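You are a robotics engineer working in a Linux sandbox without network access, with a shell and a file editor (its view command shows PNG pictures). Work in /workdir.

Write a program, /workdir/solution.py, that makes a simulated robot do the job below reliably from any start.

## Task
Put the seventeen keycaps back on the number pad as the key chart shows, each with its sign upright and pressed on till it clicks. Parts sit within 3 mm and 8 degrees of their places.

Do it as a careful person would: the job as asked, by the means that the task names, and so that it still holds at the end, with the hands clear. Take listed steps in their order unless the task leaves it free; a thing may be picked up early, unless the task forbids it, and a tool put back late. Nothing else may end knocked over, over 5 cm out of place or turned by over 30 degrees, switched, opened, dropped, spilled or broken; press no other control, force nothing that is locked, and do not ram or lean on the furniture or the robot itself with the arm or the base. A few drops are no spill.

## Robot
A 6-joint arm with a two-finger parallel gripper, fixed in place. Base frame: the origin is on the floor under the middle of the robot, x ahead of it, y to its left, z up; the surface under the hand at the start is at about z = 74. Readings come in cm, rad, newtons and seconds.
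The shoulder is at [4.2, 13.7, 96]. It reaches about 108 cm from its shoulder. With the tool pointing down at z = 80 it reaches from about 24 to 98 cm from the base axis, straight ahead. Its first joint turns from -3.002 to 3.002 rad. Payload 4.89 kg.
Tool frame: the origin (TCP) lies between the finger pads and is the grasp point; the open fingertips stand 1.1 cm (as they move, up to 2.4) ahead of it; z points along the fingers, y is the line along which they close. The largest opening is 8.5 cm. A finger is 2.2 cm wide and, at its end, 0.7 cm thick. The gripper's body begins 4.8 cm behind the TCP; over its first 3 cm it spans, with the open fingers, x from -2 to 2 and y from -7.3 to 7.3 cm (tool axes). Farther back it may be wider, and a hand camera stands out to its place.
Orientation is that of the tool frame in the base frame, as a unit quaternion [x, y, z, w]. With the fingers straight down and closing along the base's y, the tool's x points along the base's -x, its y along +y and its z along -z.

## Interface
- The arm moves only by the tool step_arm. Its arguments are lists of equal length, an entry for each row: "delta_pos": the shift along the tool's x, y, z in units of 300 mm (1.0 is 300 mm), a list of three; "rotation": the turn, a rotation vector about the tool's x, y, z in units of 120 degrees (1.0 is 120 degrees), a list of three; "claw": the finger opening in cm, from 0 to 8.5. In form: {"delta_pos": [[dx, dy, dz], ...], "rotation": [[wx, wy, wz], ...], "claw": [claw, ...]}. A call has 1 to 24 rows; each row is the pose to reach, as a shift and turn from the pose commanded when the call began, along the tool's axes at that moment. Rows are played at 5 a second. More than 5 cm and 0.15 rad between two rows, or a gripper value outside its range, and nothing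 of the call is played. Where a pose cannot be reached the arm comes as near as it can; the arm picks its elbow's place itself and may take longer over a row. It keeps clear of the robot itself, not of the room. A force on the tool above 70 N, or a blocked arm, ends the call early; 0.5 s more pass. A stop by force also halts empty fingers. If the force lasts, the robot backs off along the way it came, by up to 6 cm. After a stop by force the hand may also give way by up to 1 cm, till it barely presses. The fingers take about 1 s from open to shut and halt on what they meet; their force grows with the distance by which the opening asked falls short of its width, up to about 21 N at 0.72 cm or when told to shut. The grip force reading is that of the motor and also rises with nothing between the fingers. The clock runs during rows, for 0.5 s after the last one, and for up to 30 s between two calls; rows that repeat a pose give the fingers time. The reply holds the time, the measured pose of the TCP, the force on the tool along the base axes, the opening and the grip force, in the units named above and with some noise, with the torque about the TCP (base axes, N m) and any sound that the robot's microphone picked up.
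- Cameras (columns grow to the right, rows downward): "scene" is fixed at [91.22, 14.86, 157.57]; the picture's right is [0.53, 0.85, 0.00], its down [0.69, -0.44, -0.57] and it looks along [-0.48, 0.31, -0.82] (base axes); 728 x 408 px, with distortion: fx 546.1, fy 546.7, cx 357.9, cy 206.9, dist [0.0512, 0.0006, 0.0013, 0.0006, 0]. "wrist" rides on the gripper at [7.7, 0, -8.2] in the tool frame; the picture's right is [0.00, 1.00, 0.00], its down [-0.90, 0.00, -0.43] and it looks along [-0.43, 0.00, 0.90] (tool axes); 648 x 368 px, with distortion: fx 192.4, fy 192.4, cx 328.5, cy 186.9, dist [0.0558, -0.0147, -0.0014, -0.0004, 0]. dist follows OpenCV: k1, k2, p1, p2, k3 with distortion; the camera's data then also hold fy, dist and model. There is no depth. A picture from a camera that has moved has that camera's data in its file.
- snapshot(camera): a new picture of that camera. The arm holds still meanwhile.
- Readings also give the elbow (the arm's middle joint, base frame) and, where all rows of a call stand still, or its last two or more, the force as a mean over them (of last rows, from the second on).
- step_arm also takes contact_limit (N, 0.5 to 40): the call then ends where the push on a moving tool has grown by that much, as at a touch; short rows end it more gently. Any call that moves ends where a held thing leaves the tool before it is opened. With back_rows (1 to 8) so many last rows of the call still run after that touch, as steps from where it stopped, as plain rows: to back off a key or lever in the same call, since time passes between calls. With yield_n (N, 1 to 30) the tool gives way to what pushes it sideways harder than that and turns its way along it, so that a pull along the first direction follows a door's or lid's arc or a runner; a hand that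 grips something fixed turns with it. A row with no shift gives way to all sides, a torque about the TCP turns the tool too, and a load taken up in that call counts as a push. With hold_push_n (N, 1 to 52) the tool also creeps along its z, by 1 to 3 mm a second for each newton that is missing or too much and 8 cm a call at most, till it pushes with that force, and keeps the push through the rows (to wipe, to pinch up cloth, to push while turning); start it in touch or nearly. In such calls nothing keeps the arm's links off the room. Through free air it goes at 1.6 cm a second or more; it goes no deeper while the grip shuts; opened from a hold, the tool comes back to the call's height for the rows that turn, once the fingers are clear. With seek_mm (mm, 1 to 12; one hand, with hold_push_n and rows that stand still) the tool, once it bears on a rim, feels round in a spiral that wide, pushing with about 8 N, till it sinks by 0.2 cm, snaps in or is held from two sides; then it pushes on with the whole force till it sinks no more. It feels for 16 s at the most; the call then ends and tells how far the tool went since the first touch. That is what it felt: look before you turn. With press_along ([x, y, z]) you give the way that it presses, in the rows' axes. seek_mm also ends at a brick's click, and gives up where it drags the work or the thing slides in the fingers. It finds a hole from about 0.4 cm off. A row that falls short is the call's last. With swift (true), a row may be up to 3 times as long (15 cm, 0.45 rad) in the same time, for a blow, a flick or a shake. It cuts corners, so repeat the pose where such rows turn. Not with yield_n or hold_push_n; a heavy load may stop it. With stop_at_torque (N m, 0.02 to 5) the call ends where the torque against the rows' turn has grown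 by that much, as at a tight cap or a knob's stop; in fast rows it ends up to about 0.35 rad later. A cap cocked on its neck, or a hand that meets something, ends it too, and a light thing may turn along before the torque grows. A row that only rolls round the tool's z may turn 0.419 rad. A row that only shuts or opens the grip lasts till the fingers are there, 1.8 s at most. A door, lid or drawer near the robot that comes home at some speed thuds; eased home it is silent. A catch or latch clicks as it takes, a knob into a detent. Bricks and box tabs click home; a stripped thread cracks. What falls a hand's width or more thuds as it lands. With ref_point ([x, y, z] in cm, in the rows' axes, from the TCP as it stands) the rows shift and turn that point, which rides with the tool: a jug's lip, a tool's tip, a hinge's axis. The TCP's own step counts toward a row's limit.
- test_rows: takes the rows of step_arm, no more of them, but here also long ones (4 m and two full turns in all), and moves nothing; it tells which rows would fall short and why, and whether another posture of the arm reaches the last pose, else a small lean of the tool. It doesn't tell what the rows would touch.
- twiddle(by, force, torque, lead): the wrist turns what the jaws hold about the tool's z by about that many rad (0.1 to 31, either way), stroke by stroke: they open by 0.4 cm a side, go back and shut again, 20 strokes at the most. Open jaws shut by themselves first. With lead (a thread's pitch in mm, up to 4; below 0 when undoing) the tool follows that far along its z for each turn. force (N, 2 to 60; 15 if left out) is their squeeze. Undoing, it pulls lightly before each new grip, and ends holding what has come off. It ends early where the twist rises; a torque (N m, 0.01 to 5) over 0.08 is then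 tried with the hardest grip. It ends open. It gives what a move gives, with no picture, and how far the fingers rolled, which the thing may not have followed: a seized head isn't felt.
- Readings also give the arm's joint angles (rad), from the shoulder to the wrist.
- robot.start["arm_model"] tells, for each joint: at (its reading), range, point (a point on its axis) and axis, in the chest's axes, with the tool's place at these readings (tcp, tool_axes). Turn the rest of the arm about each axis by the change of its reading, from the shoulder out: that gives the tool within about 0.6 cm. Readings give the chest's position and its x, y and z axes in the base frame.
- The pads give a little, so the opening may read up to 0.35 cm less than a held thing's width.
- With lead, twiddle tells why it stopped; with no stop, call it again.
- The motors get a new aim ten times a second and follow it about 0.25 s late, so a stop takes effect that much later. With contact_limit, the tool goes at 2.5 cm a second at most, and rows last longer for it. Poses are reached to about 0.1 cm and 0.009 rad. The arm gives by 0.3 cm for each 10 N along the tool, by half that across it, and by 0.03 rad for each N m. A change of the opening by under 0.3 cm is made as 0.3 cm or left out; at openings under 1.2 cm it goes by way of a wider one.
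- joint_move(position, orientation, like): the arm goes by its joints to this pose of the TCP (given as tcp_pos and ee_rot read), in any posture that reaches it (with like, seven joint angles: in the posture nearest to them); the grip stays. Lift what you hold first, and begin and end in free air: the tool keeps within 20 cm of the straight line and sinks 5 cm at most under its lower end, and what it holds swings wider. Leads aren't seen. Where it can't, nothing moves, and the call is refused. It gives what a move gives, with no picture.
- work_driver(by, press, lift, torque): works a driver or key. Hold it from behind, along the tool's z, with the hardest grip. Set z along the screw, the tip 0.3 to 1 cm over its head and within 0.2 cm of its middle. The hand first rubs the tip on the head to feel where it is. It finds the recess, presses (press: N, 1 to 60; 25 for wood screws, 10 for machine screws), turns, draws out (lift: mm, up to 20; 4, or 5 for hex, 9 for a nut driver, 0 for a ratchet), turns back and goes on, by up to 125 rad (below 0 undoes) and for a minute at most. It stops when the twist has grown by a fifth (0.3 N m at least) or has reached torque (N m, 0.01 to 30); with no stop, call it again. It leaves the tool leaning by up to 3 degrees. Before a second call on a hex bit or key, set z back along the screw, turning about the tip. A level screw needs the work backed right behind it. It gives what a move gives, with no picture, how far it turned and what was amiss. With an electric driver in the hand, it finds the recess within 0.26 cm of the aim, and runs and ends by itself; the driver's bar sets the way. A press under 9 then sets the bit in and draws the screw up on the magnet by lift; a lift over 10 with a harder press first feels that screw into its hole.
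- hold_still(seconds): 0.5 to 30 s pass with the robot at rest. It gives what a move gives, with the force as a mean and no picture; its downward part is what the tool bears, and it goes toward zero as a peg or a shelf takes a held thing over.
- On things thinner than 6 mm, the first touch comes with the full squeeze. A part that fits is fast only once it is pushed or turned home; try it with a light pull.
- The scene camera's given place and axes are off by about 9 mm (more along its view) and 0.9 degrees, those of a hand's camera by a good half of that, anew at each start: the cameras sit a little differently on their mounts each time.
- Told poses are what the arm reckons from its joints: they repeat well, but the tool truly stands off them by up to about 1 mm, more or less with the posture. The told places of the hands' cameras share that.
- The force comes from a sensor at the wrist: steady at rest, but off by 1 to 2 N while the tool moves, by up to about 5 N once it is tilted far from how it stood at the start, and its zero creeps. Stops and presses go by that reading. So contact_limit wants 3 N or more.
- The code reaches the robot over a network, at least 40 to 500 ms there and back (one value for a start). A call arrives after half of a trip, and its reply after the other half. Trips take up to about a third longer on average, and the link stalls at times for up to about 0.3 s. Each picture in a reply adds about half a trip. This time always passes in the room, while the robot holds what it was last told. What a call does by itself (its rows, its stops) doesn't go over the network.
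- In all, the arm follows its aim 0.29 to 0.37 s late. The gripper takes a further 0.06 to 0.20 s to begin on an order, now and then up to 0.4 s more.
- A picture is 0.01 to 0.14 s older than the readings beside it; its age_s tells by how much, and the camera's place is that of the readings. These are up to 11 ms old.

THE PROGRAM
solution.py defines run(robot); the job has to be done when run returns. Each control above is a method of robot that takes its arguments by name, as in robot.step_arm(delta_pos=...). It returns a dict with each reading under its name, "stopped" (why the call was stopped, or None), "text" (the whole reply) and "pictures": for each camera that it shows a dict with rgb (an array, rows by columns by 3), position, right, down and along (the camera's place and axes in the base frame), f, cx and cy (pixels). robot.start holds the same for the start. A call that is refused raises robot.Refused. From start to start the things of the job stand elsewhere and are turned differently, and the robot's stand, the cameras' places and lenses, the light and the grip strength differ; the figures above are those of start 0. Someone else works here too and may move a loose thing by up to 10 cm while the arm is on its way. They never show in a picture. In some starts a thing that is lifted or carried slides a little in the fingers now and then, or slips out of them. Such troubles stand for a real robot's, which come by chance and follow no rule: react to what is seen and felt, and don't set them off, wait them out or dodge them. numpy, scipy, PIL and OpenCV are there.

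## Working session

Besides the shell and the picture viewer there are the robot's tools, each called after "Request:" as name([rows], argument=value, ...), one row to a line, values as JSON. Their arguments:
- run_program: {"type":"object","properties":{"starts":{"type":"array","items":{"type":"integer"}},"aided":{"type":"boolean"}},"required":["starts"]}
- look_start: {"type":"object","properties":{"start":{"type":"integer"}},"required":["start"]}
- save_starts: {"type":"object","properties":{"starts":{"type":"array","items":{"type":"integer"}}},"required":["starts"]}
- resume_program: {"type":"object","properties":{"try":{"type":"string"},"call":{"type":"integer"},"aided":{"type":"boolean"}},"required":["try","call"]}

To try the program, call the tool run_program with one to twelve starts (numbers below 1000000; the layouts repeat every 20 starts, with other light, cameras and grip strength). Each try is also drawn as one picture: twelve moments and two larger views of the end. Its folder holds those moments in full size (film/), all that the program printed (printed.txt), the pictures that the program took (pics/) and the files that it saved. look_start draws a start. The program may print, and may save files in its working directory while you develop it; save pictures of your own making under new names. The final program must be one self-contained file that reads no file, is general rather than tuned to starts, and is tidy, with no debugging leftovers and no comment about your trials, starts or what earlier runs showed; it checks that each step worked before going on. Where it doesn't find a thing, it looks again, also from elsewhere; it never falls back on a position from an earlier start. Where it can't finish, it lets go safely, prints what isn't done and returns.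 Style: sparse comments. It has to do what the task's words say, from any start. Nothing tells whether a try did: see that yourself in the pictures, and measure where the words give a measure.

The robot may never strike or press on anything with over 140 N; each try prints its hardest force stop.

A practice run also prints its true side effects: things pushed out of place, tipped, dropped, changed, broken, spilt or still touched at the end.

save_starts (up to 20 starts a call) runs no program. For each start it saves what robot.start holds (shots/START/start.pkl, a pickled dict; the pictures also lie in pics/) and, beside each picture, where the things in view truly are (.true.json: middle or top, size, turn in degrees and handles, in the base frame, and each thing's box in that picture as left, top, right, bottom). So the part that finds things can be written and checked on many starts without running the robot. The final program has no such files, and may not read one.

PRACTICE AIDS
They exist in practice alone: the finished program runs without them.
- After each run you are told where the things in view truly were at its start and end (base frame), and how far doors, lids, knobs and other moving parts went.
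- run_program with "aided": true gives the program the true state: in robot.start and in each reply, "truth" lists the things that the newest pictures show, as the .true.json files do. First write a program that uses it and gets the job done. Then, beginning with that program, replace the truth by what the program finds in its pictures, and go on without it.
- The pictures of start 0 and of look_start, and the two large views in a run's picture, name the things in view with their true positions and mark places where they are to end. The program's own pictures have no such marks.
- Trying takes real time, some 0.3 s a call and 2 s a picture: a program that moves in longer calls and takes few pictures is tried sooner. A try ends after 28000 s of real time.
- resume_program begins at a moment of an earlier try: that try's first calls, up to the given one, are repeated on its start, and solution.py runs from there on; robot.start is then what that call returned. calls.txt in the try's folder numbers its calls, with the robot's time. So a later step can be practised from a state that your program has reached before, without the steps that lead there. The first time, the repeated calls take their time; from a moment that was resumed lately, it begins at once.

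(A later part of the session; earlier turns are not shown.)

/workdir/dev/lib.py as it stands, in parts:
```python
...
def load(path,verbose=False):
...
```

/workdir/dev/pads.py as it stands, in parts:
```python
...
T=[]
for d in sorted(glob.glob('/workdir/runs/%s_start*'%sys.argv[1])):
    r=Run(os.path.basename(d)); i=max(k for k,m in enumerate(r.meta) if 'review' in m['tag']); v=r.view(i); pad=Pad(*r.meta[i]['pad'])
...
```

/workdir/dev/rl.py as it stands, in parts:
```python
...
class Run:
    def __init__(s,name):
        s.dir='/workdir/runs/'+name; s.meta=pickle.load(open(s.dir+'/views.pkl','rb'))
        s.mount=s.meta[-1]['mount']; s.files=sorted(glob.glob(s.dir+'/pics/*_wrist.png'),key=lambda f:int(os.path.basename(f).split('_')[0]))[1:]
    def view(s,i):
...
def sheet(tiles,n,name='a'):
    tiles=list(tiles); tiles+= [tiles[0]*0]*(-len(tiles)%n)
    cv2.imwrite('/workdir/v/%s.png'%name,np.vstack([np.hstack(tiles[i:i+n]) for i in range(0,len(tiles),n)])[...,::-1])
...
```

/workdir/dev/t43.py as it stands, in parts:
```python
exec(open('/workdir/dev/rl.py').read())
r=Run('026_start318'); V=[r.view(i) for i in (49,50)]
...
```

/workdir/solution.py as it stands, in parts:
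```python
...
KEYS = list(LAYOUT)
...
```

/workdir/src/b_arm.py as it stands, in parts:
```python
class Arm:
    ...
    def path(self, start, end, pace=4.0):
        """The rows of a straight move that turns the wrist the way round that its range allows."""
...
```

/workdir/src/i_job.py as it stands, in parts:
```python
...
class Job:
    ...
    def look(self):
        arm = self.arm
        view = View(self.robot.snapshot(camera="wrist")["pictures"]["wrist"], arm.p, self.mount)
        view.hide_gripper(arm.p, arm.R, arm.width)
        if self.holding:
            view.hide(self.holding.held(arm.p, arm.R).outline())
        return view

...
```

View /workdir/v/a.png

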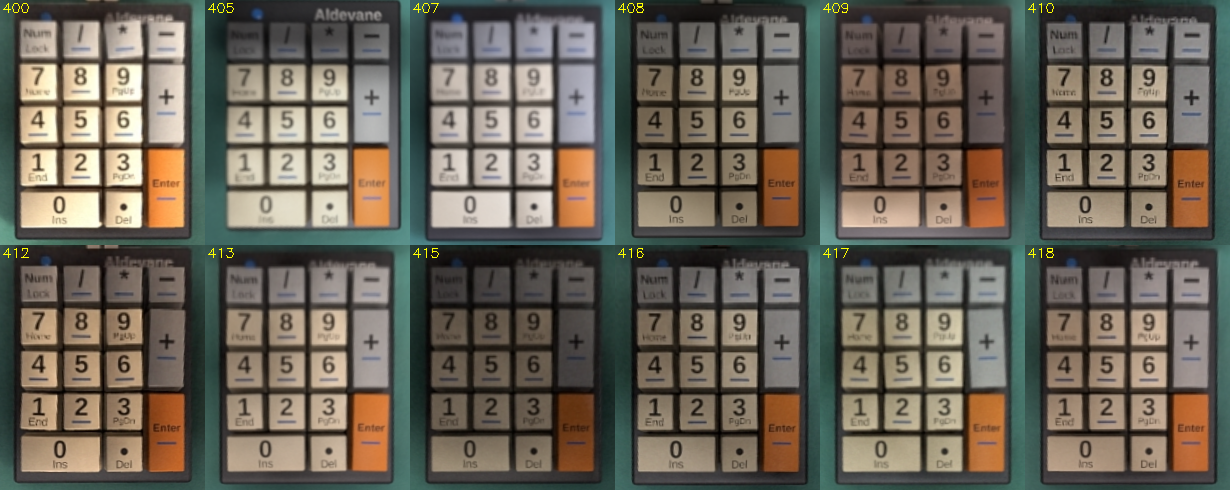

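```bash
cd /workdir && for s in 405 407 408 409 410 412 413 415 416 417 418; do echo "== $s $(tail -1 runs/027_start$s/printed.txt)"; done; python3 dev/brief.py 027/417 | cut -c1-200; grep -n '^survey\|^review' runs/027_start417/trace.txt; cat dev/build.sh
```

```text
== 405 dev: t 1141 real 1506 calls 550 pics 104 {'put_on': 21, 'pick': 20, 'set_down': 3, 'search_near': 0, 'circle': 2, 'follow_pad': 0, 'survey': 1} drops 0 slips 0
== 407 dev: t 1238 real 1627 calls 575 pics 111 {'put_on': 23, 'pick': 21, 'set_down': 3, 'search_near': 1, 'circle': 2, 'follow_pad': 0, 'survey': 1} drops 0 slips 0
== 408 dev: t 1066 real 1444 calls 544 pics 103 {'put_on': 20, 'pick': 18, 'set_down': 1, 'search_near': 1, 'circle': 2, 'follow_pad': 0, 'survey': 1} drops 0 slips 0
== 409 dev: t 1409 real 1853 calls 621 pics 128 {'put_on': 24, 'pick': 23, 'set_down': 4, 'search_near': 2, 'circle': 4, 'follow_pad': 2, 'survey': 1} drops 0 slips 2
== 410 dev: t 1452 real 1931 calls 691 pics 138 {'put_on': 26, 'pick': 25, 'set_down': 5, 'search_near': 3, 'circle': 5, 'follow_pad': 1, 'survey': 1} drops 0 slips 3
== 412 dev: t 1171 real 1578 calls 580 pics 100 {'put_on': 21, 'pick': 21, 'set_down': 4, 'search_near': 0, 'circle': 0, 'follow_pad': 0, 'survey': 1} drops 0 slips 0
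== 413 dev: t 1303 real 1777 calls 594 pics 112 {'put_on': 22, 'pick': 21, 'set_down': 3, 'search_near': 1, 'circle': 3, 'follow_pad': 0, 'survey': 1} drops 0 slips 0
== 415 dev: t 1026 real 1479 calls 520 pics 105 {'put_on': 21, 'pick': 19, 'set_down': 1, 'search_near': 1, 'circle': 2, 'follow_pad': 0, 'survey': 1} drops 0 slips 0
== 416 dev: t 1277 real 1669 calls 558 pics 100 {'put_on': 21, 'pick': 21, 'set_down': 4, 'search_near': 0, 'circle': 0, 'follow_pad': 0, 'survey': 1} drops 0 slips 0
== 417 dev: t 1328 real 1770 calls 616 pics 122 {'put_on': 23, 'pick': 22, 'set_down': 5, 'search_near': 0, 'circle': 1, 'follow_pad': 0, 'survey': 2} drops 0 slips 0
== 418 dev: t 1183 real 1606 calls 535 pics 99 {'put_on': 20, 'pick': 19, 'set_down': 2, 'search_near': 0, 'circle': 1, 'follow_pad': 0, 'survey': 1} drops 0 slips 0
141 0 e:0@52,66 t0 G
171 0 e:0@53,52 t1 DONE
362 NL e:Num Lock@42,46 t23 G(-0.45,0.75,0.0) set_do
419 En e:Enter@70,66 t0 G(-0.25,0.75,0.0) set_do
509 9 e:9@76,71 t20 G(-0.65,0.75,0.0) set_do
567 4 e:4@81,52 t0 G(-0.25,0.50,0.0) set_do
652 7 o c:7@26,46 t0 G DONE
709 8 e:8@69,71 t29 G(-0.85,0.75,0.1) set_do
29:survey 
693:survey 
768:review 
#!/bin/bash
cd /workdir
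cat src/*.py > solution.py
if [ "$1" != final ]; then echo "FLAGS, EXTRA_TRACE = '$1', '$2'.split()" >> solution.py; cat dev/z_debug.py >> solution.py; fi
python3 -c "import solution" && wc -l solution.py
```

```bash
cd /workdir && dev/build.sh final && cp solution.py dev/final_v1.py && grep -n 'open(\|pickle\|truth\|print(' solution.py | cut -c1-160; python3 -m pyflakes solution.py 2>&1 | head
```

```text
1596 solution.py
1591:        print("Stopped:", trouble)
1594:        print("Not on the pad:", ", ".join(KEYS[key] for key in job.missing))
1596:        print("All seventeen keycaps are on the pad and pressed home.")
python3.13: No module named pyflakes
```

Request:
run_program(starts=[501,502,503,504,506,511,514,519,520,529,530,537])

```text
start 501: the program ran to its end; ended at 1433 s after 606 calls; force stops 0; side effects: none; picture: runs/028_start501/film.png
truly, at the start (base frame, cm): lock keycap middle [60.7, 46.4, 75.1], turned -136.0 degrees; slash keycap middle [26.4, 40.6, 74.6], turned -10.0 degrees; star keycap middle [66.7, 47.6, 75.1], turned -101.0 degrees; minus keycap middle [43.6, 47.0, 75.1], turned -101.0 degrees; seven keycap middle [23.9, 53.8, 75.1], turned 170.0 degrees; eight keycap middle [56.3, 68.2, 75.1], turned -71.0 degrees; nine keycap middle [62.2, 57.6, 75.1], turned -81.0 degrees; four keycap middle [71.1, 56.1, 74.6], turned -164.0 degrees; five keycap middle [29.3, 53.6, 75.1], turned 36.0 degrees; six keycap middle [62.3, 53.4, 75.1], turned 176.0 degrees; one keycap middle [58.6, 52.5, 75.1], turned 84.0 degrees; two keycap middle [32.1, 47.0, 75.1], turned 156.0 degrees; three keycap middle [52.4, 53.7, 75.1], turned 73.0 degrees; plus keycap middle [31.2, 67.3, 75.1], turned 125.0 degrees; enter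 keycap middle [62.2, 67.3, 75.1], turned -107.0 degrees; zero keycap middle [34.2, 59.8, 75.1], turned 23.0 degrees
truly, at the end (base frame, cm): lock keycap middle [42.2, 59.7, 77.2], turned 1.0 degrees; slash keycap middle [44.1, 59.7, 77.2], turned -2.0 degrees; star keycap middle [46.0, 59.7, 77.2], turned 0.0 degrees; minus keycap middle [47.9, 59.7, 77.2], turned 0.0 degrees; seven keycap middle [42.2, 57.7, 77.2], turned 0.0 degrees; eight keycap middle [44.1, 57.7, 77.2], turned 0.0 degrees; nine keycap middle [46.0, 57.8, 77.2], turned 0.0 degrees; four keycap middle [42.2, 55.8, 77.2], turned 0.0 degrees; five keycap middle [44.1, 55.8, 77.2], turned 0.0 degrees; six keycap middle [46.0, 55.8, 77.2], turned 0.0 degrees; one keycap middle [42.2, 53.9, 77.2], turned 0.0 degrees; two keycap middle [44.1, 53.9, 77.2], turned 0.0 degrees; three keycap middle [46.0, 53.9, 77.2], turned 0.0 degrees; plus keycap middle [47.9, 56.8, 77.2], turned 0.0 degrees; enter keycap middle [47.9, 53.0, 77.2], turned 0.0 degrees; zero keycap middle [43.1, 52.0, 77.2], turned 0.0 degrees
All seventeen keycaps are on the pad and pressed home.

start 502: the program ran to its end; ended at 1224 s after 649 calls; force stops 0; side effects: none; picture: runs/028_start502/film.png
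truly, at the start (base frame, cm): lock keycap middle [49.7, 41.6, 75.1], turned 95.0 degrees; slash keycap middle [24.6, 40.3, 74.6], turned -23.0 degrees; star keycap middle [72.7, 53.8, 74.9], turned -112.0 degrees; minus keycap middle [55.6, 40.1, 74.8], turned -70.0 degrees; seven keycap middle [19.0, 45.5, 74.6], turned 11.0 degrees; eight keycap middle [29.1, 54.7, 75.1], turned -131.0 degrees; nine keycap middle [37.7, 53.4, 75.1], turned -84.0 degrees; four keycap middle [77.0, 49.9, 74.6], turned 76.0 degrees; five keycap middle [58.2, 44.5, 75.1], turned -132.0 degrees; six keycap middle [65.3, 40.7, 74.9], turned -162.0 degrees; one keycap middle [73.4, 63.9, 74.6], turned -68.0 degrees; two keycap middle [40.8, 50.0, 75.1], turned 3.0 degrees; three keycap middle [45.7, 40.6, 74.9], turned 94.0 degrees; plus keycap middle [59.6, 64.1, 75.1], turned -175.0 degrees; enter keycap middle [63.8, 63.0, 75.1], turned -91.0 degrees; zero keycap middle [29.6, 62.2, 75.1], turned -157.0 degrees
truly, at the end (base frame, cm): lock keycap middle [47.2, 54.6, 77.2], turned 0.0 degrees; slash keycap middle [49.1, 54.6, 77.2], turned 0.0 degrees; star keycap middle [51.0, 54.6, 77.2], turned 0.0 degrees; minus keycap middle [52.9, 54.6, 77.2], turned 0.0 degrees; seven keycap middle [47.2, 52.7, 77.2], turned 0.0 degrees; eight keycap middle [49.1, 52.7, 77.2], turned 0.0 degrees; nine keycap middle [51.0, 52.7, 77.2], turned 0.0 degrees; four keycap middle [47.2, 50.8, 77.2], turned 0.0 degrees; five keycap middle [49.1, 50.8, 77.2], turned 0.0 degrees; six keycap middle [51.0, 50.8, 77.2], turned 0.0 degrees; one keycap middle [47.2, 48.9, 77.2], turned 3.0 degrees; two keycap middle [49.1, 48.9, 77.2], turned 0.0 degrees; three keycap middle [51.0, 48.9, 77.2],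 turned 2.0 degrees; plus keycap middle [52.9, 51.8, 77.2], turned 0.0 degrees; enter keycap middle [52.9, 48.0, 77.2], turned 0.0 degrees; zero keycap middle [48.1, 47.0, 77.2], turned 0.0 degrees
All seventeen keycaps are on the pad and pressed home.

start 503: the program ran to its end; ended at 1111 s after 600 calls; force stops 0; side effects: none; picture: runs/028_start503/film.png
truly, at the start (base frame, cm): lock keycap middle [42.9, 50.4, 74.8], turned -88.0 degrees; slash keycap middle [29.7, 42.8, 74.6], turned -40.0 degrees; star keycap middle [74.4, 55.7, 74.6], turned 180.0 degrees; minus keycap middle [59.2, 60.0, 75.1], turned -6.0 degrees; seven keycap middle [30.0, 56.2, 75.1], turned 61.0 degrees; eight keycap middle [42.0, 69.2, 75.1], turned 137.0 degrees; nine keycap middle [62.3, 68.6, 75.1], turned -176.0 degrees; four keycap middle [75.1, 44.5, 74.6], turned -113.0 degrees; five keycap middle [35.8, 54.8, 75.1], turned -2.0 degrees; six keycap middle [56.1, 50.9, 75.0], turned 161.0 degrees; one keycap middle [61.5, 50.5, 74.9], turned 134.0 degrees; two keycap middle [38.0, 50.7, 74.9], turned 151.0 degrees; three keycap middle [34.4, 59.4, 75.1], turned 142.0 degrees; plus keycap middle [43.2, 74.3, 75.1], turned 103.0 degrees; enter keycap middle [66.0, 64.1, 75.1], turned -129.0 degrees; zero keycap middle [64.5, 74.0, 75.1], turned -86.0 degrees
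truly, at the end (base frame, cm): lock keycap middle [47.2, 64.6, 77.2], turned 0.0 degrees; slash keycap middle [49.1, 64.6, 77.2], turned 0.0 degrees; star keycap middle [51.0, 64.6, 77.2], turned 0.0 degrees; minus keycap middle [52.9, 64.6, 77.2], turned 0.0 degrees; seven keycap middle [47.2, 62.7, 77.2], turned 0.0 degrees; eight keycap middle [49.1, 62.7, 77.2], turned 0.0 degrees; nine keycap middle [51.0, 62.7, 77.2], turned 0.0 degrees; four keycap middle [47.2, 60.8, 77.2], turned 0.0 degrees; five keycap middle [49.1, 60.8, 77.2], turned 0.0 degrees; six keycap middle [51.0, 60.8, 77.2], turned 0.0 degrees; one keycap middle [47.2, 58.9, 77.2], turned 0.0 degrees; two keycap middle [49.1, 58.9, 77.2], turned -1.0 degrees; three keycap middle [51.0, 58.9, 77.2], turned 0.0 degrees; plus keycap middle [52.9, 61.8, 77.2], turned 0.0 degrees; enter keycap middle [52.9, 57.9, 77.2], turned 0.0 degrees; zero keycap middle [48.1, 57.0, 77.2], turned 0.0 degrees
All seventeen keycaps are on the pad and pressed home.

start 504: the program ran to its end; ended at 976 s after 500 calls; force stops 0; side effects: none; picture: runs/028_start504/film.png
truly, at the start (base frame, cm): lock keycap middle [23.0, 54.0, 75.1], turned -21.0 degrees; slash keycap middle [12.4, 49.2, 74.6], turned 60.0 degrees; star keycap middle [61.7, 54.7, 75.1], turned -94.0 degrees; minus keycap middle [49.2, 55.0, 75.1], turned -6.0 degrees; seven keycap middle [11.2, 54.3, 74.6], turned -111.0 degrees; eight keycap middle [31.6, 55.9, 75.1], turned 2.0 degrees; nine keycap middle [52.8, 68.9, 75.1], turned 20.0 degrees; four keycap middle [66.7, 42.8, 74.6], turned -6.0 degrees; five keycap middle [31.2, 50.4, 75.1], turned 71.0 degrees; six keycap middle [54.6, 47.8, 75.1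], turned 8.0 degrees; one keycap middle [56.8, 54.7, 75.1], turned -166.0 degrees; two keycap middle [37.1, 46.4, 75.1], turned 131.0 degrees; three keycap middle [31.1, 44.9, 74.6], turned -146.0 degrees; plus keycap middle [22.0, 59.6, 75.1], turned 147.0 degrees; enter keycap middle [59.1, 67.9, 75.1], turned 99.0 degrees; zero keycap middle [42.7, 69.3, 75.1], turned -49.0 degrees
truly, at the end (base frame, cm): lock keycap middle [37.2, 59.6, 77.2], turned 0.0 degrees; slash keycap middle [39.1, 59.6, 77.2], turned 0.0 degrees; star keycap middle [41.0, 59.6, 77.2], turned 0.0 degrees; minus keycap middle [42.9, 59.6, 77.2], turned 0.0 degrees; seven keycap middle [37.2, 57.7, 77.2], turned 0.0 degrees; eight keycap middle [39.1, 57.7, 77.2], turned 1.0 degrees; nine keycap middle [41.0, 57.7, 77.2], turned 0.0 degrees; four keycap middle [37.2, 55.8, 77.2], turned 0.0 degrees; five keycap middle [39.1, 55.8, 77.2], turned -1.0 degrees; six keycap middle [41.0, 55.8, 77.2], turned 0.0 degrees; one keycap middle [37.2, 53.9, 77.2], turned -1.0 degrees; two keycap middle [39.1, 53.9, 77.2], turned 0.0 degrees; three keycap middle [41.0, 53.9, 77.2], turned 0.0 degrees; plus keycap middle [42.9, 56.8, 77.2], turned 3.0 degrees; enter keycap middle [42.9, 53.0, 77.2], turned 0.0 degrees; zero keycap middle [38.1, 52.0, 77.2], turned 0.0 degrees
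All seventeen keycaps are on the pad and pressed home.

start 506: the program ran to its end; ended at 999 s after 516 calls; force stops 0; side effects: none; picture: runs/028_start506/film.png
truly, at the start (base frame, cm): lock keycap middle [62.4, -56.7, 75.1], turned -131.0 degrees; slash keycap middle [64.6, -46.4, 74.6], turned -85.0 degrees; star keycap middle [21.1, -51.9, 74.6], turned -148.0 degrees; minus keycap middle [28.2, -54.8, 74.6], turned 161.0 degrees; seven keycap middle [68.2, -50.4, 74.6], turned -4.0 degrees; eight keycap middle [63.8, -66.2, 75.1], turned -42.0 degrees; nine keycap middle [23.4, -74.2, 75.1], turned 147.0 degrees; four keycap middle [24.9, -61.3, 75.1], turned 84.0 degrees; five keycap middle [58.1, -61.3, 75.1], turned -76.0 degrees; six keycap middle [42.4, -57.6, 75.1], turned -149.0 degrees; one keycap middle [37.3, -62.1, 75.1], turned -93.0 degrees; two keycap middle [46.7, -56.9, 75.1], turned 154.0 degrees; three keycap middle [52.8, -57.0, 75.1], turned -143.0 degrees; plus keycap middle [58.3, -79.5, 75.1], turned -52.0 degrees; enter keycap middle [37.1, -75.9, 75.1], turned 85.0 degrees; zero keycap middle [33.7, -71.2, 75.1], turned -98.0 degrees
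truly, at the end (base frame, cm): lock keycap middle [47.9, -69.6, 77.2], turned 180.0 degrees; slash keycap middle [46.0, -69.6, 77.2], turned -179.0 degrees; star keycap middle [44.1, -69.6, 77.2], turned 179.0 degrees; minus keycap middle [42.2, -69.6, 77.2], turned -179.0 degrees; seven keycap middle [47.9, -67.7, 77.2], turned -180.0 degrees; eight keycap middle [46.0, -67.7, 77.2], turned 180.0 degrees; nine keycap middle [44.1, -67.7, 77.2], turned -178.0 degrees; four keycap middle [47.9, -65.8, 77.2], turned 180.0 degrees; five keycap middle [46.0, -65.8, 77.2], turned -180.0 degrees; six keycap middle [44.1, -65.8, 77.2], turned 178.0 degrees; one keycap middle [47.9, -63.9, 77.2], turned -180.0 degrees; two keycap middle [46.0, -63.9, 77.2], turned 180.0 degrees; three keycap middle [44.1, -63.9, 77.2], turned 180.0 degrees; plus keycap middle [42.2, -66.8, 77.2], turned 180.0 degrees; enter keycap middle [42.2, -63.0, 77.2], turned 180.0 degrees; zero keycap middle [46.9, -62.0, 77.2], turned -180.0 degrees
All seventeen keycaps are on the pad and pressed home.

start 511: the program ran to its end; ended at 1326 s after 645 calls; force stops 0; side effects: none; picture: runs/028_start511/film.png
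truly, at the start (base frame, cm): lock keycap middle [48.6, -55.8, 75.0], turned 40.0 degrees; slash keycap middle [59.2, -53.2, 74.6], turned -88.0 degrees; star keycap middle [9.5, -68.8, 74.6], turned -103.0 degrees; minus keycap middle [25.8, -65.0, 75.1], turned 174.0 degrees; seven keycap middle [59.1, -45.9, 74.6], turned 151.0 degrees; eight keycap middle [15.4, -77.6, 75.1], turned -54.0 degrees; nine keycap middle [45.3, -76.5, 75.1], turned -139.0 degrees; four keycap middle [7.3, -54.1, 74.6], turned -19.0 degrees; five keycap middle [36.3, -57.9, 75.1], turned 10.0 degrees; six keycap middle [27.9, -57.2, 75.1], turned -89.0 degrees; one keycap middle [27.0, -61.0, 75.1], turned -114.0 degrees; two keycap middle [19.1, -55.4, 74.9], turned 128.0 degrees; three keycap middle [47.8, -60.2, 75.1], turned -11.0 degrees; plus keycap middle [48.8, -66.4, 75.1], turned -171.0 degrees; enter keycap middle [25.3, -70.1, 75.1], turned 145.0 degrees; zero keycap middle [51.4, -74.2, 75.1], turned 96.0 degrees
truly, at the end (base frame, cm): lock keycap middle [37.9, -69.6, 77.2], turned -180.0 degrees; slash keycap middle [36.0, -69.6, 77.2], turned -180.0 degrees; star keycap middle [34.1, -69.6, 77.2], turned 180.0 degrees; minus keycap middle [32.2, -69.6, 77.2], turned -180.0 degrees; seven keycap middle [37.9, -67.7, 77.2], turned -180.0 degrees; eight keycap middle [36.0, -67.7, 77.2], turned -179.0 degrees; nine keycap middle [34.1, -67.7, 77.2], turned -180.0 degrees; four keycap middle [37.9, -65.8, 77.2], turned -180.0 degrees; five keycap middle [36.0, -65.8, 77.2], turned -180.0 degrees; six keycap middle [34.1, -65.8, 77.2], turned 179.0 degrees; one keycap middle [37.9, -63.9, 77.2], turned -180.0 degrees; two keycap middle [36.0, -63.9, 77.2], turned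 -180.0 degrees; three keycap middle [34.1, -63.9, 77.2], turned -180.0 degrees; plus keycap middle [32.2, -66.8, 77.2], turned -180.0 degrees; enter keycap middle [32.2, -63.0, 77.2], turned -180.0 degrees; zero keycap middle [36.9, -62.0, 77.2], turned -180.0 degrees
All seventeen keycaps are on the pad and pressed home.

start 514: the program ran to its end; ended at 1142 s after 576 calls; force stops 0; side effects: none; picture: runs/028_start514/film.png
truly, at the start (base frame, cm): lock keycap middle [22.2, 40.1, 74.8], turned 147.0 degrees; slash keycap middle [12.9, 45.5, 74.6], turned 134.0 degrees; star keycap middle [65.3, 35.5, 74.6], turned -28.0 degrees; minus keycap middle [62.7, 60.2, 74.9], turned -22.0 degrees; seven keycap middle [9.5, 37.0, 74.6], turned 57.0 degrees; eight keycap middle [53.2, 62.1, 75.1], turned -114.0 degrees; nine keycap middle [47.1, 54.0, 75.1], turned 15.0 degrees; four keycap middle [60.4, 51.5, 75.1], turned 89.0 degrees; five keycap middle [34.2, 42.1, 75.1], turned 83.0 degrees; six keycap middle [54.2, 44.8, 75.1], turned -6.0 degrees; one keycap middle [47.7, 48.9, 75.1], turned 25.0 degrees; two keycap middle [29.9, 47.5, 75.1], turned -52.0 degrees; three keycap middle [39.2, 41.4, 75.1], turned 95.0 degrees; plus keycap middle [20.6, 61.1, 75.1], turned -112.0 degrees; enter keycap middle [29.6, 63.5, 75.1], turned 137.0 degrees; zero keycap middle [21.2, 52.1, 75.1], turned 137.0 degrees
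truly, at the end (base frame, cm): lock keycap middle [37.2, 54.6, 77.2], turned 0.0 degrees; slash keycap middle [39.1, 54.6, 77.2], turned 0.0 degrees; star keycap middle [41.0, 54.6, 77.2], turned 0.0 degrees; minus keycap middle [42.9, 54.6, 77.2], turned 0.0 degrees; seven keycap middle [37.2, 52.7, 77.2], turned 1.0 degrees; eight keycap middle [39.1, 52.7, 77.2], turned 0.0 degrees; nine keycap middle [41.0, 52.7, 77.2], turned -2.0 degrees; four keycap middle [37.2, 50.8, 77.2], turned 0.0 degrees; five keycap middle [39.1, 50.8, 77.2], turned 0.0 degrees; six keycap middle [41.0, 50.8, 77.2], turned 0.0 degrees; one keycap middle [37.2, 48.9, 77.2], turned 0.0 degrees; two keycap middle [39.1, 48.9, 77.2], turned 1.0 degrees; three keycap middle [41.0, 48.9, 77.2], turned 1.0 degrees; plus keycap middle [42.9, 51.8, 77.2], turned -1.0 degrees; enter keycap middle [42.9, 48.0, 77.2], turned 1.0 degrees; zero keycap middle [38.1, 47.0, 77.2], turned 0.0 degrees
All seventeen keycaps are on the pad and pressed home.

start 519: the program ran to its end; ended at 1039 s after 563 calls; force stops 0; side effects: none; picture: runs/028_start519/film.png
truly, at the start (base frame, cm): lock keycap middle [37.5, 40.4, 74.8], turned 170.0 degrees; slash keycap middle [24.4, 37.2, 74.6], turned -13.0 degrees; star keycap middle [66.6, 40.8, 74.9], turned -146.0 degrees; minus keycap middle [31.0, 48.2, 75.1], turned -161.0 degrees; seven keycap middle [17.5, 38.5, 74.6], turned 87.0 degrees; eight keycap middle [56.5, 63.5, 75.1], turned -39.0 degrees; nine keycap middle [25.6, 53.1, 75.1], turned 100.0 degrees; four keycap middle [73.1, 53.5, 74.6], turned -102.0 degrees; five keycap middle [46.2, 40.2, 74.6], turned 2.0 degrees; six keycap middle [35.8, 48.3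, 75.1], turned 160.0 degrees; one keycap middle [54.2, 44.8, 75.1], turned 2.0 degrees; two keycap middle [27.4, 43.8, 75.1], turned 168.0 degrees; three keycap middle [52.5, 39.8, 74.6], turned -81.0 degrees; plus keycap middle [36.0, 61.3, 75.1], turned 36.0 degrees; enter keycap middle [57.6, 57.2, 75.1], turned -42.0 degrees; zero keycap middle [61.4, 63.1, 75.1], turned -35.0 degrees
truly, at the end (base frame, cm): lock keycap middle [42.2, 54.6, 77.2], turned 1.0 degrees; slash keycap middle [44.1, 54.6, 77.2], turned 0.0 degrees; star keycap middle [46.0, 54.6, 77.2], turned 0.0 degrees; minus keycap middle [47.9, 54.6, 77.2], turned 1.0 degrees; seven keycap middle [42.2, 52.7, 77.2], turned 0.0 degrees; eight keycap middle [44.1, 52.7, 77.2], turned 0.0 degrees; nine keycap middle [46.0, 52.7, 77.2], turned 0.0 degrees; four keycap middle [42.2, 50.8, 77.2], turned -1.0 degrees; five keycap middle [44.1, 50.8, 77.2], turned 0.0 degrees; six keycap middle [46.0, 50.8, 77.2], turned 0.0 degrees; one keycap middle [42.2, 48.9, 77.2], turned 0.0 degrees; two keycap middle [44.1, 48.9, 77.2], turned 0.0 degrees; three keycap middle [46.0, 48.9, 77.2], turned -1.0 degrees; plus keycap middle [47.9, 51.8, 77.2], turned -1.0 degrees; enter keycap middle [47.9, 47.9, 77.2], turned 0.0 degrees; zero keycap middle [43.1, 47.0, 77.2], turned 0.0 degrees
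All seventeen keycaps are on the pad and pressed home.

start 520: the program ran to its end; ended at 1404 s after 631 calls; force stops 0; side effects: none; picture: runs/028_start520/film.png
truly, at the start (base frame, cm): lock keycap middle [34.7, 49.0, 75.1], turned -38.0 degrees; slash keycap middle [27.2, 49.6, 74.9], turned 119.0 degrees; star keycap middle [73.4, 51.0, 74.6], turned -139.0 degrees; minus keycap middle [39.6, 49.4, 75.1], turned 113.0 degrees; seven keycap middle [19.4, 47.3, 74.6], turned 26.0 degrees; eight keycap middle [64.4, 58.3, 75.1], turned 177.0 degrees; nine keycap middle [36.2, 54.6, 75.1], turned 94.0 degrees; four keycap middle [80.2, 52.1, 74.6], turned -118.0 degrees; five keycap middle [35.8, 44.8, 75.1], turned -2.0 degrees; six keycap middle [68.1, 48.0, 75.1], turned -33.0 degrees; one keycap middle [59.9, 40.8, 74.9], turned 77.0 degrees; two keycap middle [48.3, 41.8, 75.1], turned -47.0 degrees; three keycap middle [35.0, 40.6, 74.9], turned -89.0 degrees; plus keycap middle [41.8, 60.5, 75.1], turned 59.0 degrees; enter keycap middle [56.2, 64.8, 75.1], turned -174.0 degrees; zero keycap middle [72.3, 62.9, 75.0], turned 84.0 degrees
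truly, at the end (base frame, cm): lock keycap middle [47.2, 54.6, 77.2], turned 0.0 degrees; slash keycap middle [49.1, 54.6, 77.2], turned 1.0 degrees; star keycap middle [51.0, 54.6, 77.2], turned 0.0 degrees; minus keycap middle [52.9, 54.6, 77.2], turned 0.0 degrees; seven keycap middle [47.2, 52.7, 77.2], turned -1.0 degrees; eight keycap middle [49.1, 52.7, 77.2], turned -1.0 degrees; nine keycap middle [51.0, 52.7, 77.2], turned 0.0 degrees; four keycap middle [47.2, 50.8, 77.2], turned 0.0 degrees; five keycap middle [49.1, 50.8, 77.2], turned 0.0 degrees; six keycap middle [51.0, 50.8, 77.2], turned 1.0 degrees; one keycap middle [47.2, 48.9, 77.2], turned 0.0 degrees; two keycap middle [49.1, 48.9, 77.2], turned 0.0 degrees; three keycap middle [51.0, 48.9, 77.2], turned 0.0 degrees; plus keycap middle [52.9, 51.7, 77.2], turned 0.0 degrees; enter keycap middle [52.9, 47.9, 77.2], turned 0.0 degrees; zero keycap middle [48.1, 47.0, 77.2], turned 0.0 degrees
All seventeen keycaps are on the pad and pressed home.

start 529: the program ran to its end; ended at 986 s after 516 calls; force stops 0; side effects: none; picture: runs/028_start529/film.png
truly, at the start (base frame, cm): lock keycap middle [5.1, 59.9, 74.6], turned -97.0 degrees; slash keycap middle [-3.2, 60.2, 74.6], turned -28.0 degrees; star keycap middle [48.7, 67.1, 74.6], turned -86.0 degrees; minus keycap middle [27.5, 63.7, 75.1], turned -89.0 degrees; seven keycap middle [-8.4, 70.6, 74.6], turned 103.0 degrees; eight keycap middle [14.0, 81.7, 75.1], turned -75.0 degrees; nine keycap middle [3.5, 76.2, 75.1], turned 67.0 degrees; four keycap middle [48.3, 71.8, 74.6], turned 76.0 degrees; five keycap middle [5.8, 64.8, 75.1], turned -2.0 degrees; six keycap middle [35.2, 59.9, 74.6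], turned 79.0 degrees; one keycap middle [10.6, 66.0, 75.1], turned 56.0 degrees; two keycap middle [19.0, 60.9, 75.0], turned -67.0 degrees; three keycap middle [10.8, 61.4, 75.1], turned -132.0 degrees; plus keycap middle [29.7, 85.6, 75.0], turned 69.0 degrees; enter keycap middle [41.7, 82.9, 75.1], turned 71.0 degrees; zero keycap middle [23.8, 82.3, 75.1], turned 134.0 degrees
truly, at the end (base frame, cm): lock keycap middle [17.2, 74.6, 77.2], turned 1.0 degrees; slash keycap middle [19.1, 74.6, 77.2], turned -1.0 degrees; star keycap middle [21.0, 74.6, 77.2], turned 0.0 degrees; minus keycap middle [22.9, 74.6, 77.2], turned 0.0 degrees; seven keycap middle [17.2, 72.7, 77.2], turned 0.0 degrees; eight keycap middle [19.1, 72.7, 77.2], turned 1.0 degrees; nine keycap middle [21.0, 72.7, 77.2], turned 0.0 degrees; four keycap middle [17.2, 70.8, 77.2], turned -1.0 degrees; five keycap middle [19.1, 70.8, 77.2], turned 0.0 degrees; six keycap middle [21.0, 70.8, 77.2], turned 0.0 degrees; one keycap middle [17.2, 68.9, 77.2], turned -1.0 degrees; two keycap middle [19.1, 68.9, 77.2], turned 0.0 degrees; three keycap middle [21.0, 68.9, 77.2], turned -1.0 degrees; plus keycap middle [22.9, 71.8, 77.2], turned -1.0 degrees; enter keycap middle [22.9, 68.0, 77.2], turned 0.0 degrees; zero keycap middle [18.1, 67.0, 77.2], turned 0.0 degrees
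All seventeen keycaps are on the pad and pressed home.

start 530: the program ran to its end; ended at 1234 s after 605 calls; force stops 0; side effects: none; picture: runs/028_start530/film.png
truly, at the start (base frame, cm): lock keycap middle [37.4, 50.8, 74.9], turned 4.0 degrees; slash keycap middle [30.8, 44.2, 74.6], turned 78.0 degrees; star keycap middle [74.3, 48.9, 74.6], turned -157.0 degrees; minus keycap middle [66.2, 55.3, 75.1], turned 101.0 degrees; seven keycap middle [35.0, 55.4, 75.1], turned -165.0 degrees; eight keycap middle [75.5, 71.7, 75.1], turned 146.0 degrees; nine keycap middle [34.6, 71.8, 75.1], turned -87.0 degrees; four keycap middle [78.0, 60.7, 74.6], turned -4.0 degrees; five keycap middle [50.0, 50.7, 74.9], turned 6.0 degrees; six keycap middle [43.3, 49.9, 74.6], turned -120.0 degrees; one keycap middle [55.5, 52.6, 75.1], turned -169.0 degrees; two keycap middle [45.8, 60.0, 75.1], turned 3.0 degrees; three keycap middle [46.9, 54.4, 75.1], turned -173.0 degrees; plus keycap middle [39.6, 64.4, 75.1], turned -106.0 degrees; enter keycap middle [67.5, 64.0, 75.1], turned -131.0 degrees; zero keycap middle [46.4, 70.6, 75.1], turned -45.0 degrees
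truly, at the end (base frame, cm): lock keycap middle [52.2, 64.6, 77.2], turned 0.0 degrees; slash keycap middle [54.1, 64.6, 77.2], turned 1.0 degrees; star keycap middle [56.0, 64.6, 77.2], turned -1.0 degrees; minus keycap middle [57.9, 64.6, 77.2], turned 4.0 degrees; seven keycap middle [52.2, 62.7, 77.2], turned 0.0 degrees; eight keycap middle [54.1, 62.7, 77.2], turned 0.0 degrees; nine keycap middle [56.0, 62.7, 77.2], turned 0.0 degrees; four keycap middle [52.2, 60.8, 77.2], turned -1.0 degrees; five keycap middle [54.1, 60.8, 77.2], turned 0.0 degrees; six keycap middle [56.0, 60.8, 77.2], turned 0.0 degrees; one keycap middle [52.2, 58.9, 77.2], turned -2.0 degrees; two keycap middle [54.1, 58.9, 77.2], turned 0.0 degrees; three keycap middle [56.0, 58.9, 77.2], turned -1.0 degrees; plus keycap middle [57.9, 61.8, 77.2], turned 0.0 degrees; enter keycap middle [57.9, 58.0, 77.2], turned 0.0 degrees; zero keycap middle [53.1, 57.0, 77.2], turned 0.0 degrees
All seventeen keycaps are on the pad and pressed home.

start 537: the program ran to its end; ended at 1223 s after 584 calls; force stops 0; side effects: none; picture: runs/028_start537/film.png
truly, at the start (base frame, cm): lock keycap middle [42.2, 45.9, 75.0], turned 29.0 degrees; slash keycap middle [35.2, 36.8, 74.6], turned 62.0 degrees; star keycap middle [75.0, 52.4, 75.1], turned 176.0 degrees; minus keycap middle [68.2, 48.2, 75.1], turned -134.0 degrees; seven keycap middle [25.7, 46.0, 74.6], turned 164.0 degrees; eight keycap middle [68.8, 70.6, 74.9], turned 0.0 degrees; nine keycap middle [75.7, 70.7, 75.0], turned -125.0 degrees; four keycap middle [80.9, 52.3, 74.6], turned 94.0 degrees; five keycap middle [47.5, 53.8, 75.1], turned -83.0 degrees; six keycap middle [56.6, 46.4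, 75.1], turned 33.0 degrees; one keycap middle [63.1, 45.0, 74.6], turned 158.0 degrees; two keycap middle [49.3, 45.0, 74.6], turned -42.0 degrees; three keycap middle [40.3, 55.2, 75.1], turned -111.0 degrees; plus keycap middle [70.7, 58.1, 75.1], turned 91.0 degrees; enter keycap middle [69.9, 65.9, 75.1], turned -75.0 degrees; zero keycap middle [52.1, 65.8, 75.1], turned -84.0 degrees
truly, at the end (base frame, cm): lock keycap middle [52.2, 59.6, 77.2], turned -1.0 degrees; slash keycap middle [54.1, 59.6, 77.2], turned -1.0 degrees; star keycap middle [56.0, 59.6, 77.2], turned 0.0 degrees; minus keycap middle [57.9, 59.6, 77.2], turned 0.0 degrees; seven keycap middle [52.2, 57.7, 77.2], turned 0.0 degrees; eight keycap middle [54.1, 57.7, 77.2], turned 0.0 degrees; nine keycap middle [56.0, 57.7, 77.2], turned 0.0 degrees; four keycap middle [52.2, 55.8, 77.2], turned 3.0 degrees; five keycap middle [54.1, 55.8, 77.2], turned 0.0 degrees; six keycap middle [56.0, 55.8, 77.2], turned 0.0 degrees; one keycap middle [52.2, 53.9, 77.2], turned 0.0 degrees; two keycap middle [54.1, 53.9, 77.2], turned 1.0 degrees; three keycap middle [56.0, 53.9, 77.2], turned 0.0 degrees; plus keycap middle [57.9, 56.8, 77.2], turned -1.0 degrees; enter keycap middle [57.9, 52.9, 77.2], turned 0.0 degrees; zero keycap middle [53.1, 52.0, 77.2], turned 0.0 degrees
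All seventeen keycaps are on the pad and pressed home.
```

```bash
cd /workdir && head -5 runs/028_start501/calls.txt | cut -c1-200; ls runs/028_start501/film | head -20; for d in runs/028_start*; do echo "$d $(grep -ci 'left the tool' $d/calls.txt) $(grep -ci thud $d/calls.txt)"; done
cat > dev/lastpad.py <<'EOF'
exec(open('/workdir/dev/rl.py').read())
T=[]
for d in sorted(glob.glob('/workdir/runs/%s_start*'%sys.argv[1])):
    f=sorted(glob.glob(d+'/pics/*_wrist.png'),key=lambda f:int(os.path.basename(f).split('_')[0]))[-1]
    pic=json.load(open(f[:-4]+'.json')); im=cv2.imread(f)[...,::-1]
    c=im[40:230,233:423]
    c=cv2.resize(c,None,fx=1.6,fy=1.6,interpolation=cv2.INTER_CUBIC).copy(); cv2.putText(c,d.split('start')[1],(2,14),0,0.5,(255,255,0)); T.append(c)
sheet(T,4)
EOF
python3 dev/lastpad.py 028
```

```text
1 3.0 s step_arm
2 6.5 s step_arm
3 13.9 s step_arm
4 14.4 s snapshot
5 17.1 s step_arm
00_0s.png
01_41s.png
02_87s.png
03_149s.png
04_233s.png
05_328s.png
06_515s.png
07_716s.png
08_890s.png
09_1042s.png
10_1282s.png
11_1433s.png
runs/028_start501 0 0
runs/028_start502 0 0
runs/028_start503 0 0
runs/028_start504 0 0
runs/028_start506 0 0
runs/028_start511 0 0
runs/028_start514 0 0
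runs/028_start519 0 0
runs/028_start520 0 0
runs/028_start529 0 0
runs/028_start530 0 0
runs/028_start537 0 0
```

View /workdir/v/a.png

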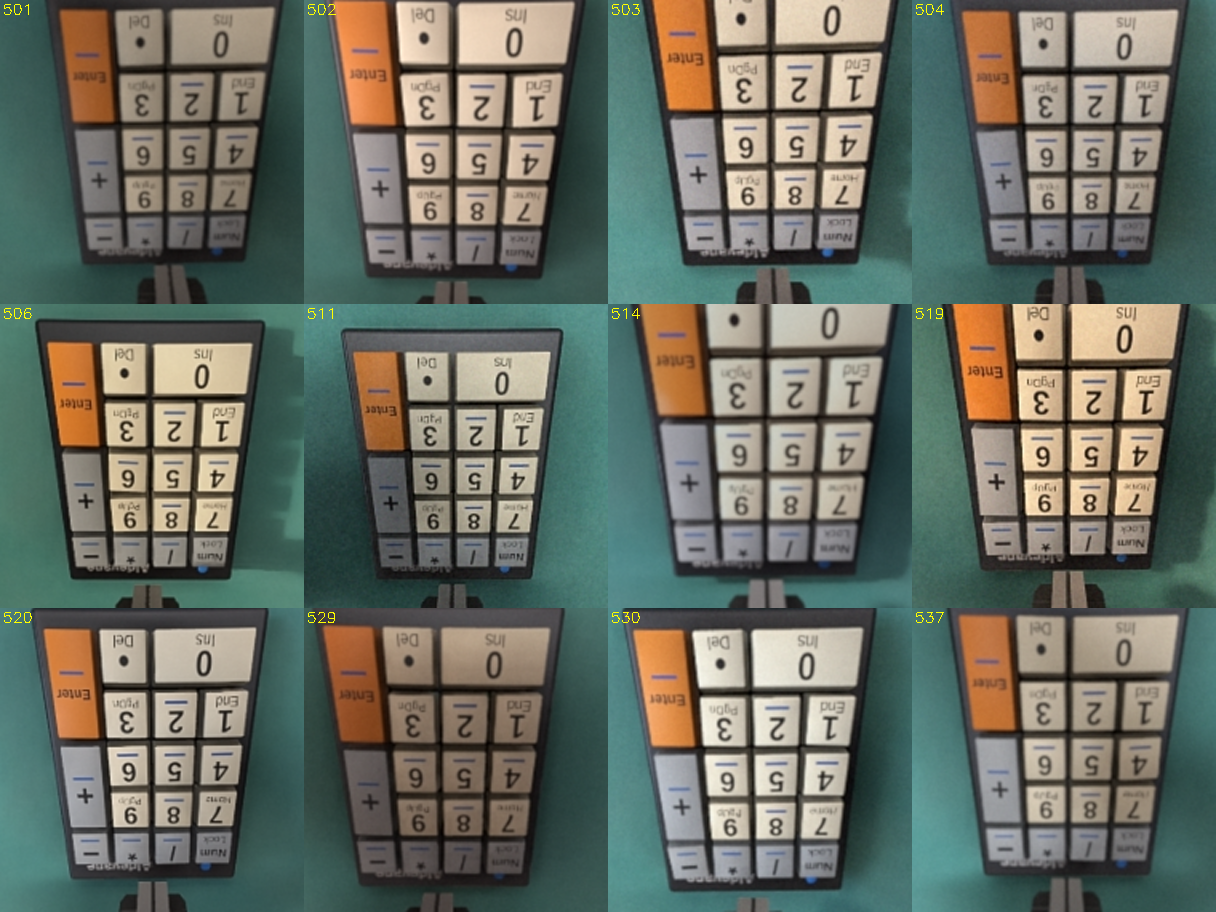

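View /workdir/runs/028_start511/film.png

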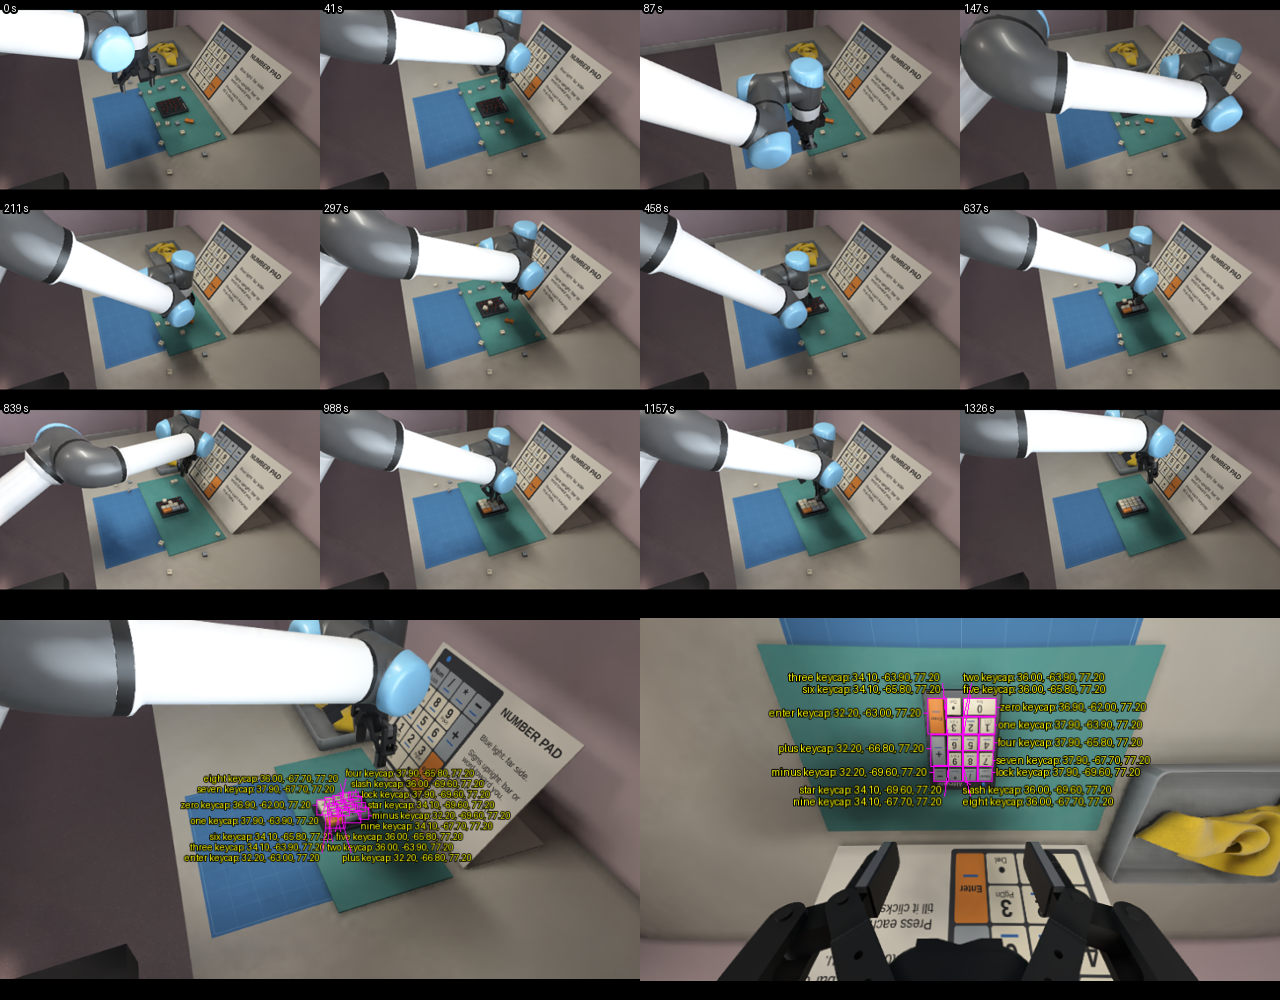

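```bash
cd /workdir && python3 - <<'EOF'
p='src/i_job.py'; s=open(p).read()
a="""                if self.holding:
                    place, self.holding = self.holding.held"""
b="""                if self.holding:
                    print(f"The {KEYS[key]} keycap slipped from the fingers; looking for it.")
                    place, self.holding = self.holding.held"""
assert s.count(a)==1
open(p,'w').write(s.replace(a,b))
EOF
dev/build.sh final && cp solution.py dev/final_v2.py && diff dev/final_v1.py solution.py
```

```text
1597 solution.py
1533a1534
>                     print(f"The {KEYS[key]} keycap slipped from the fingers; looking for it.")
```

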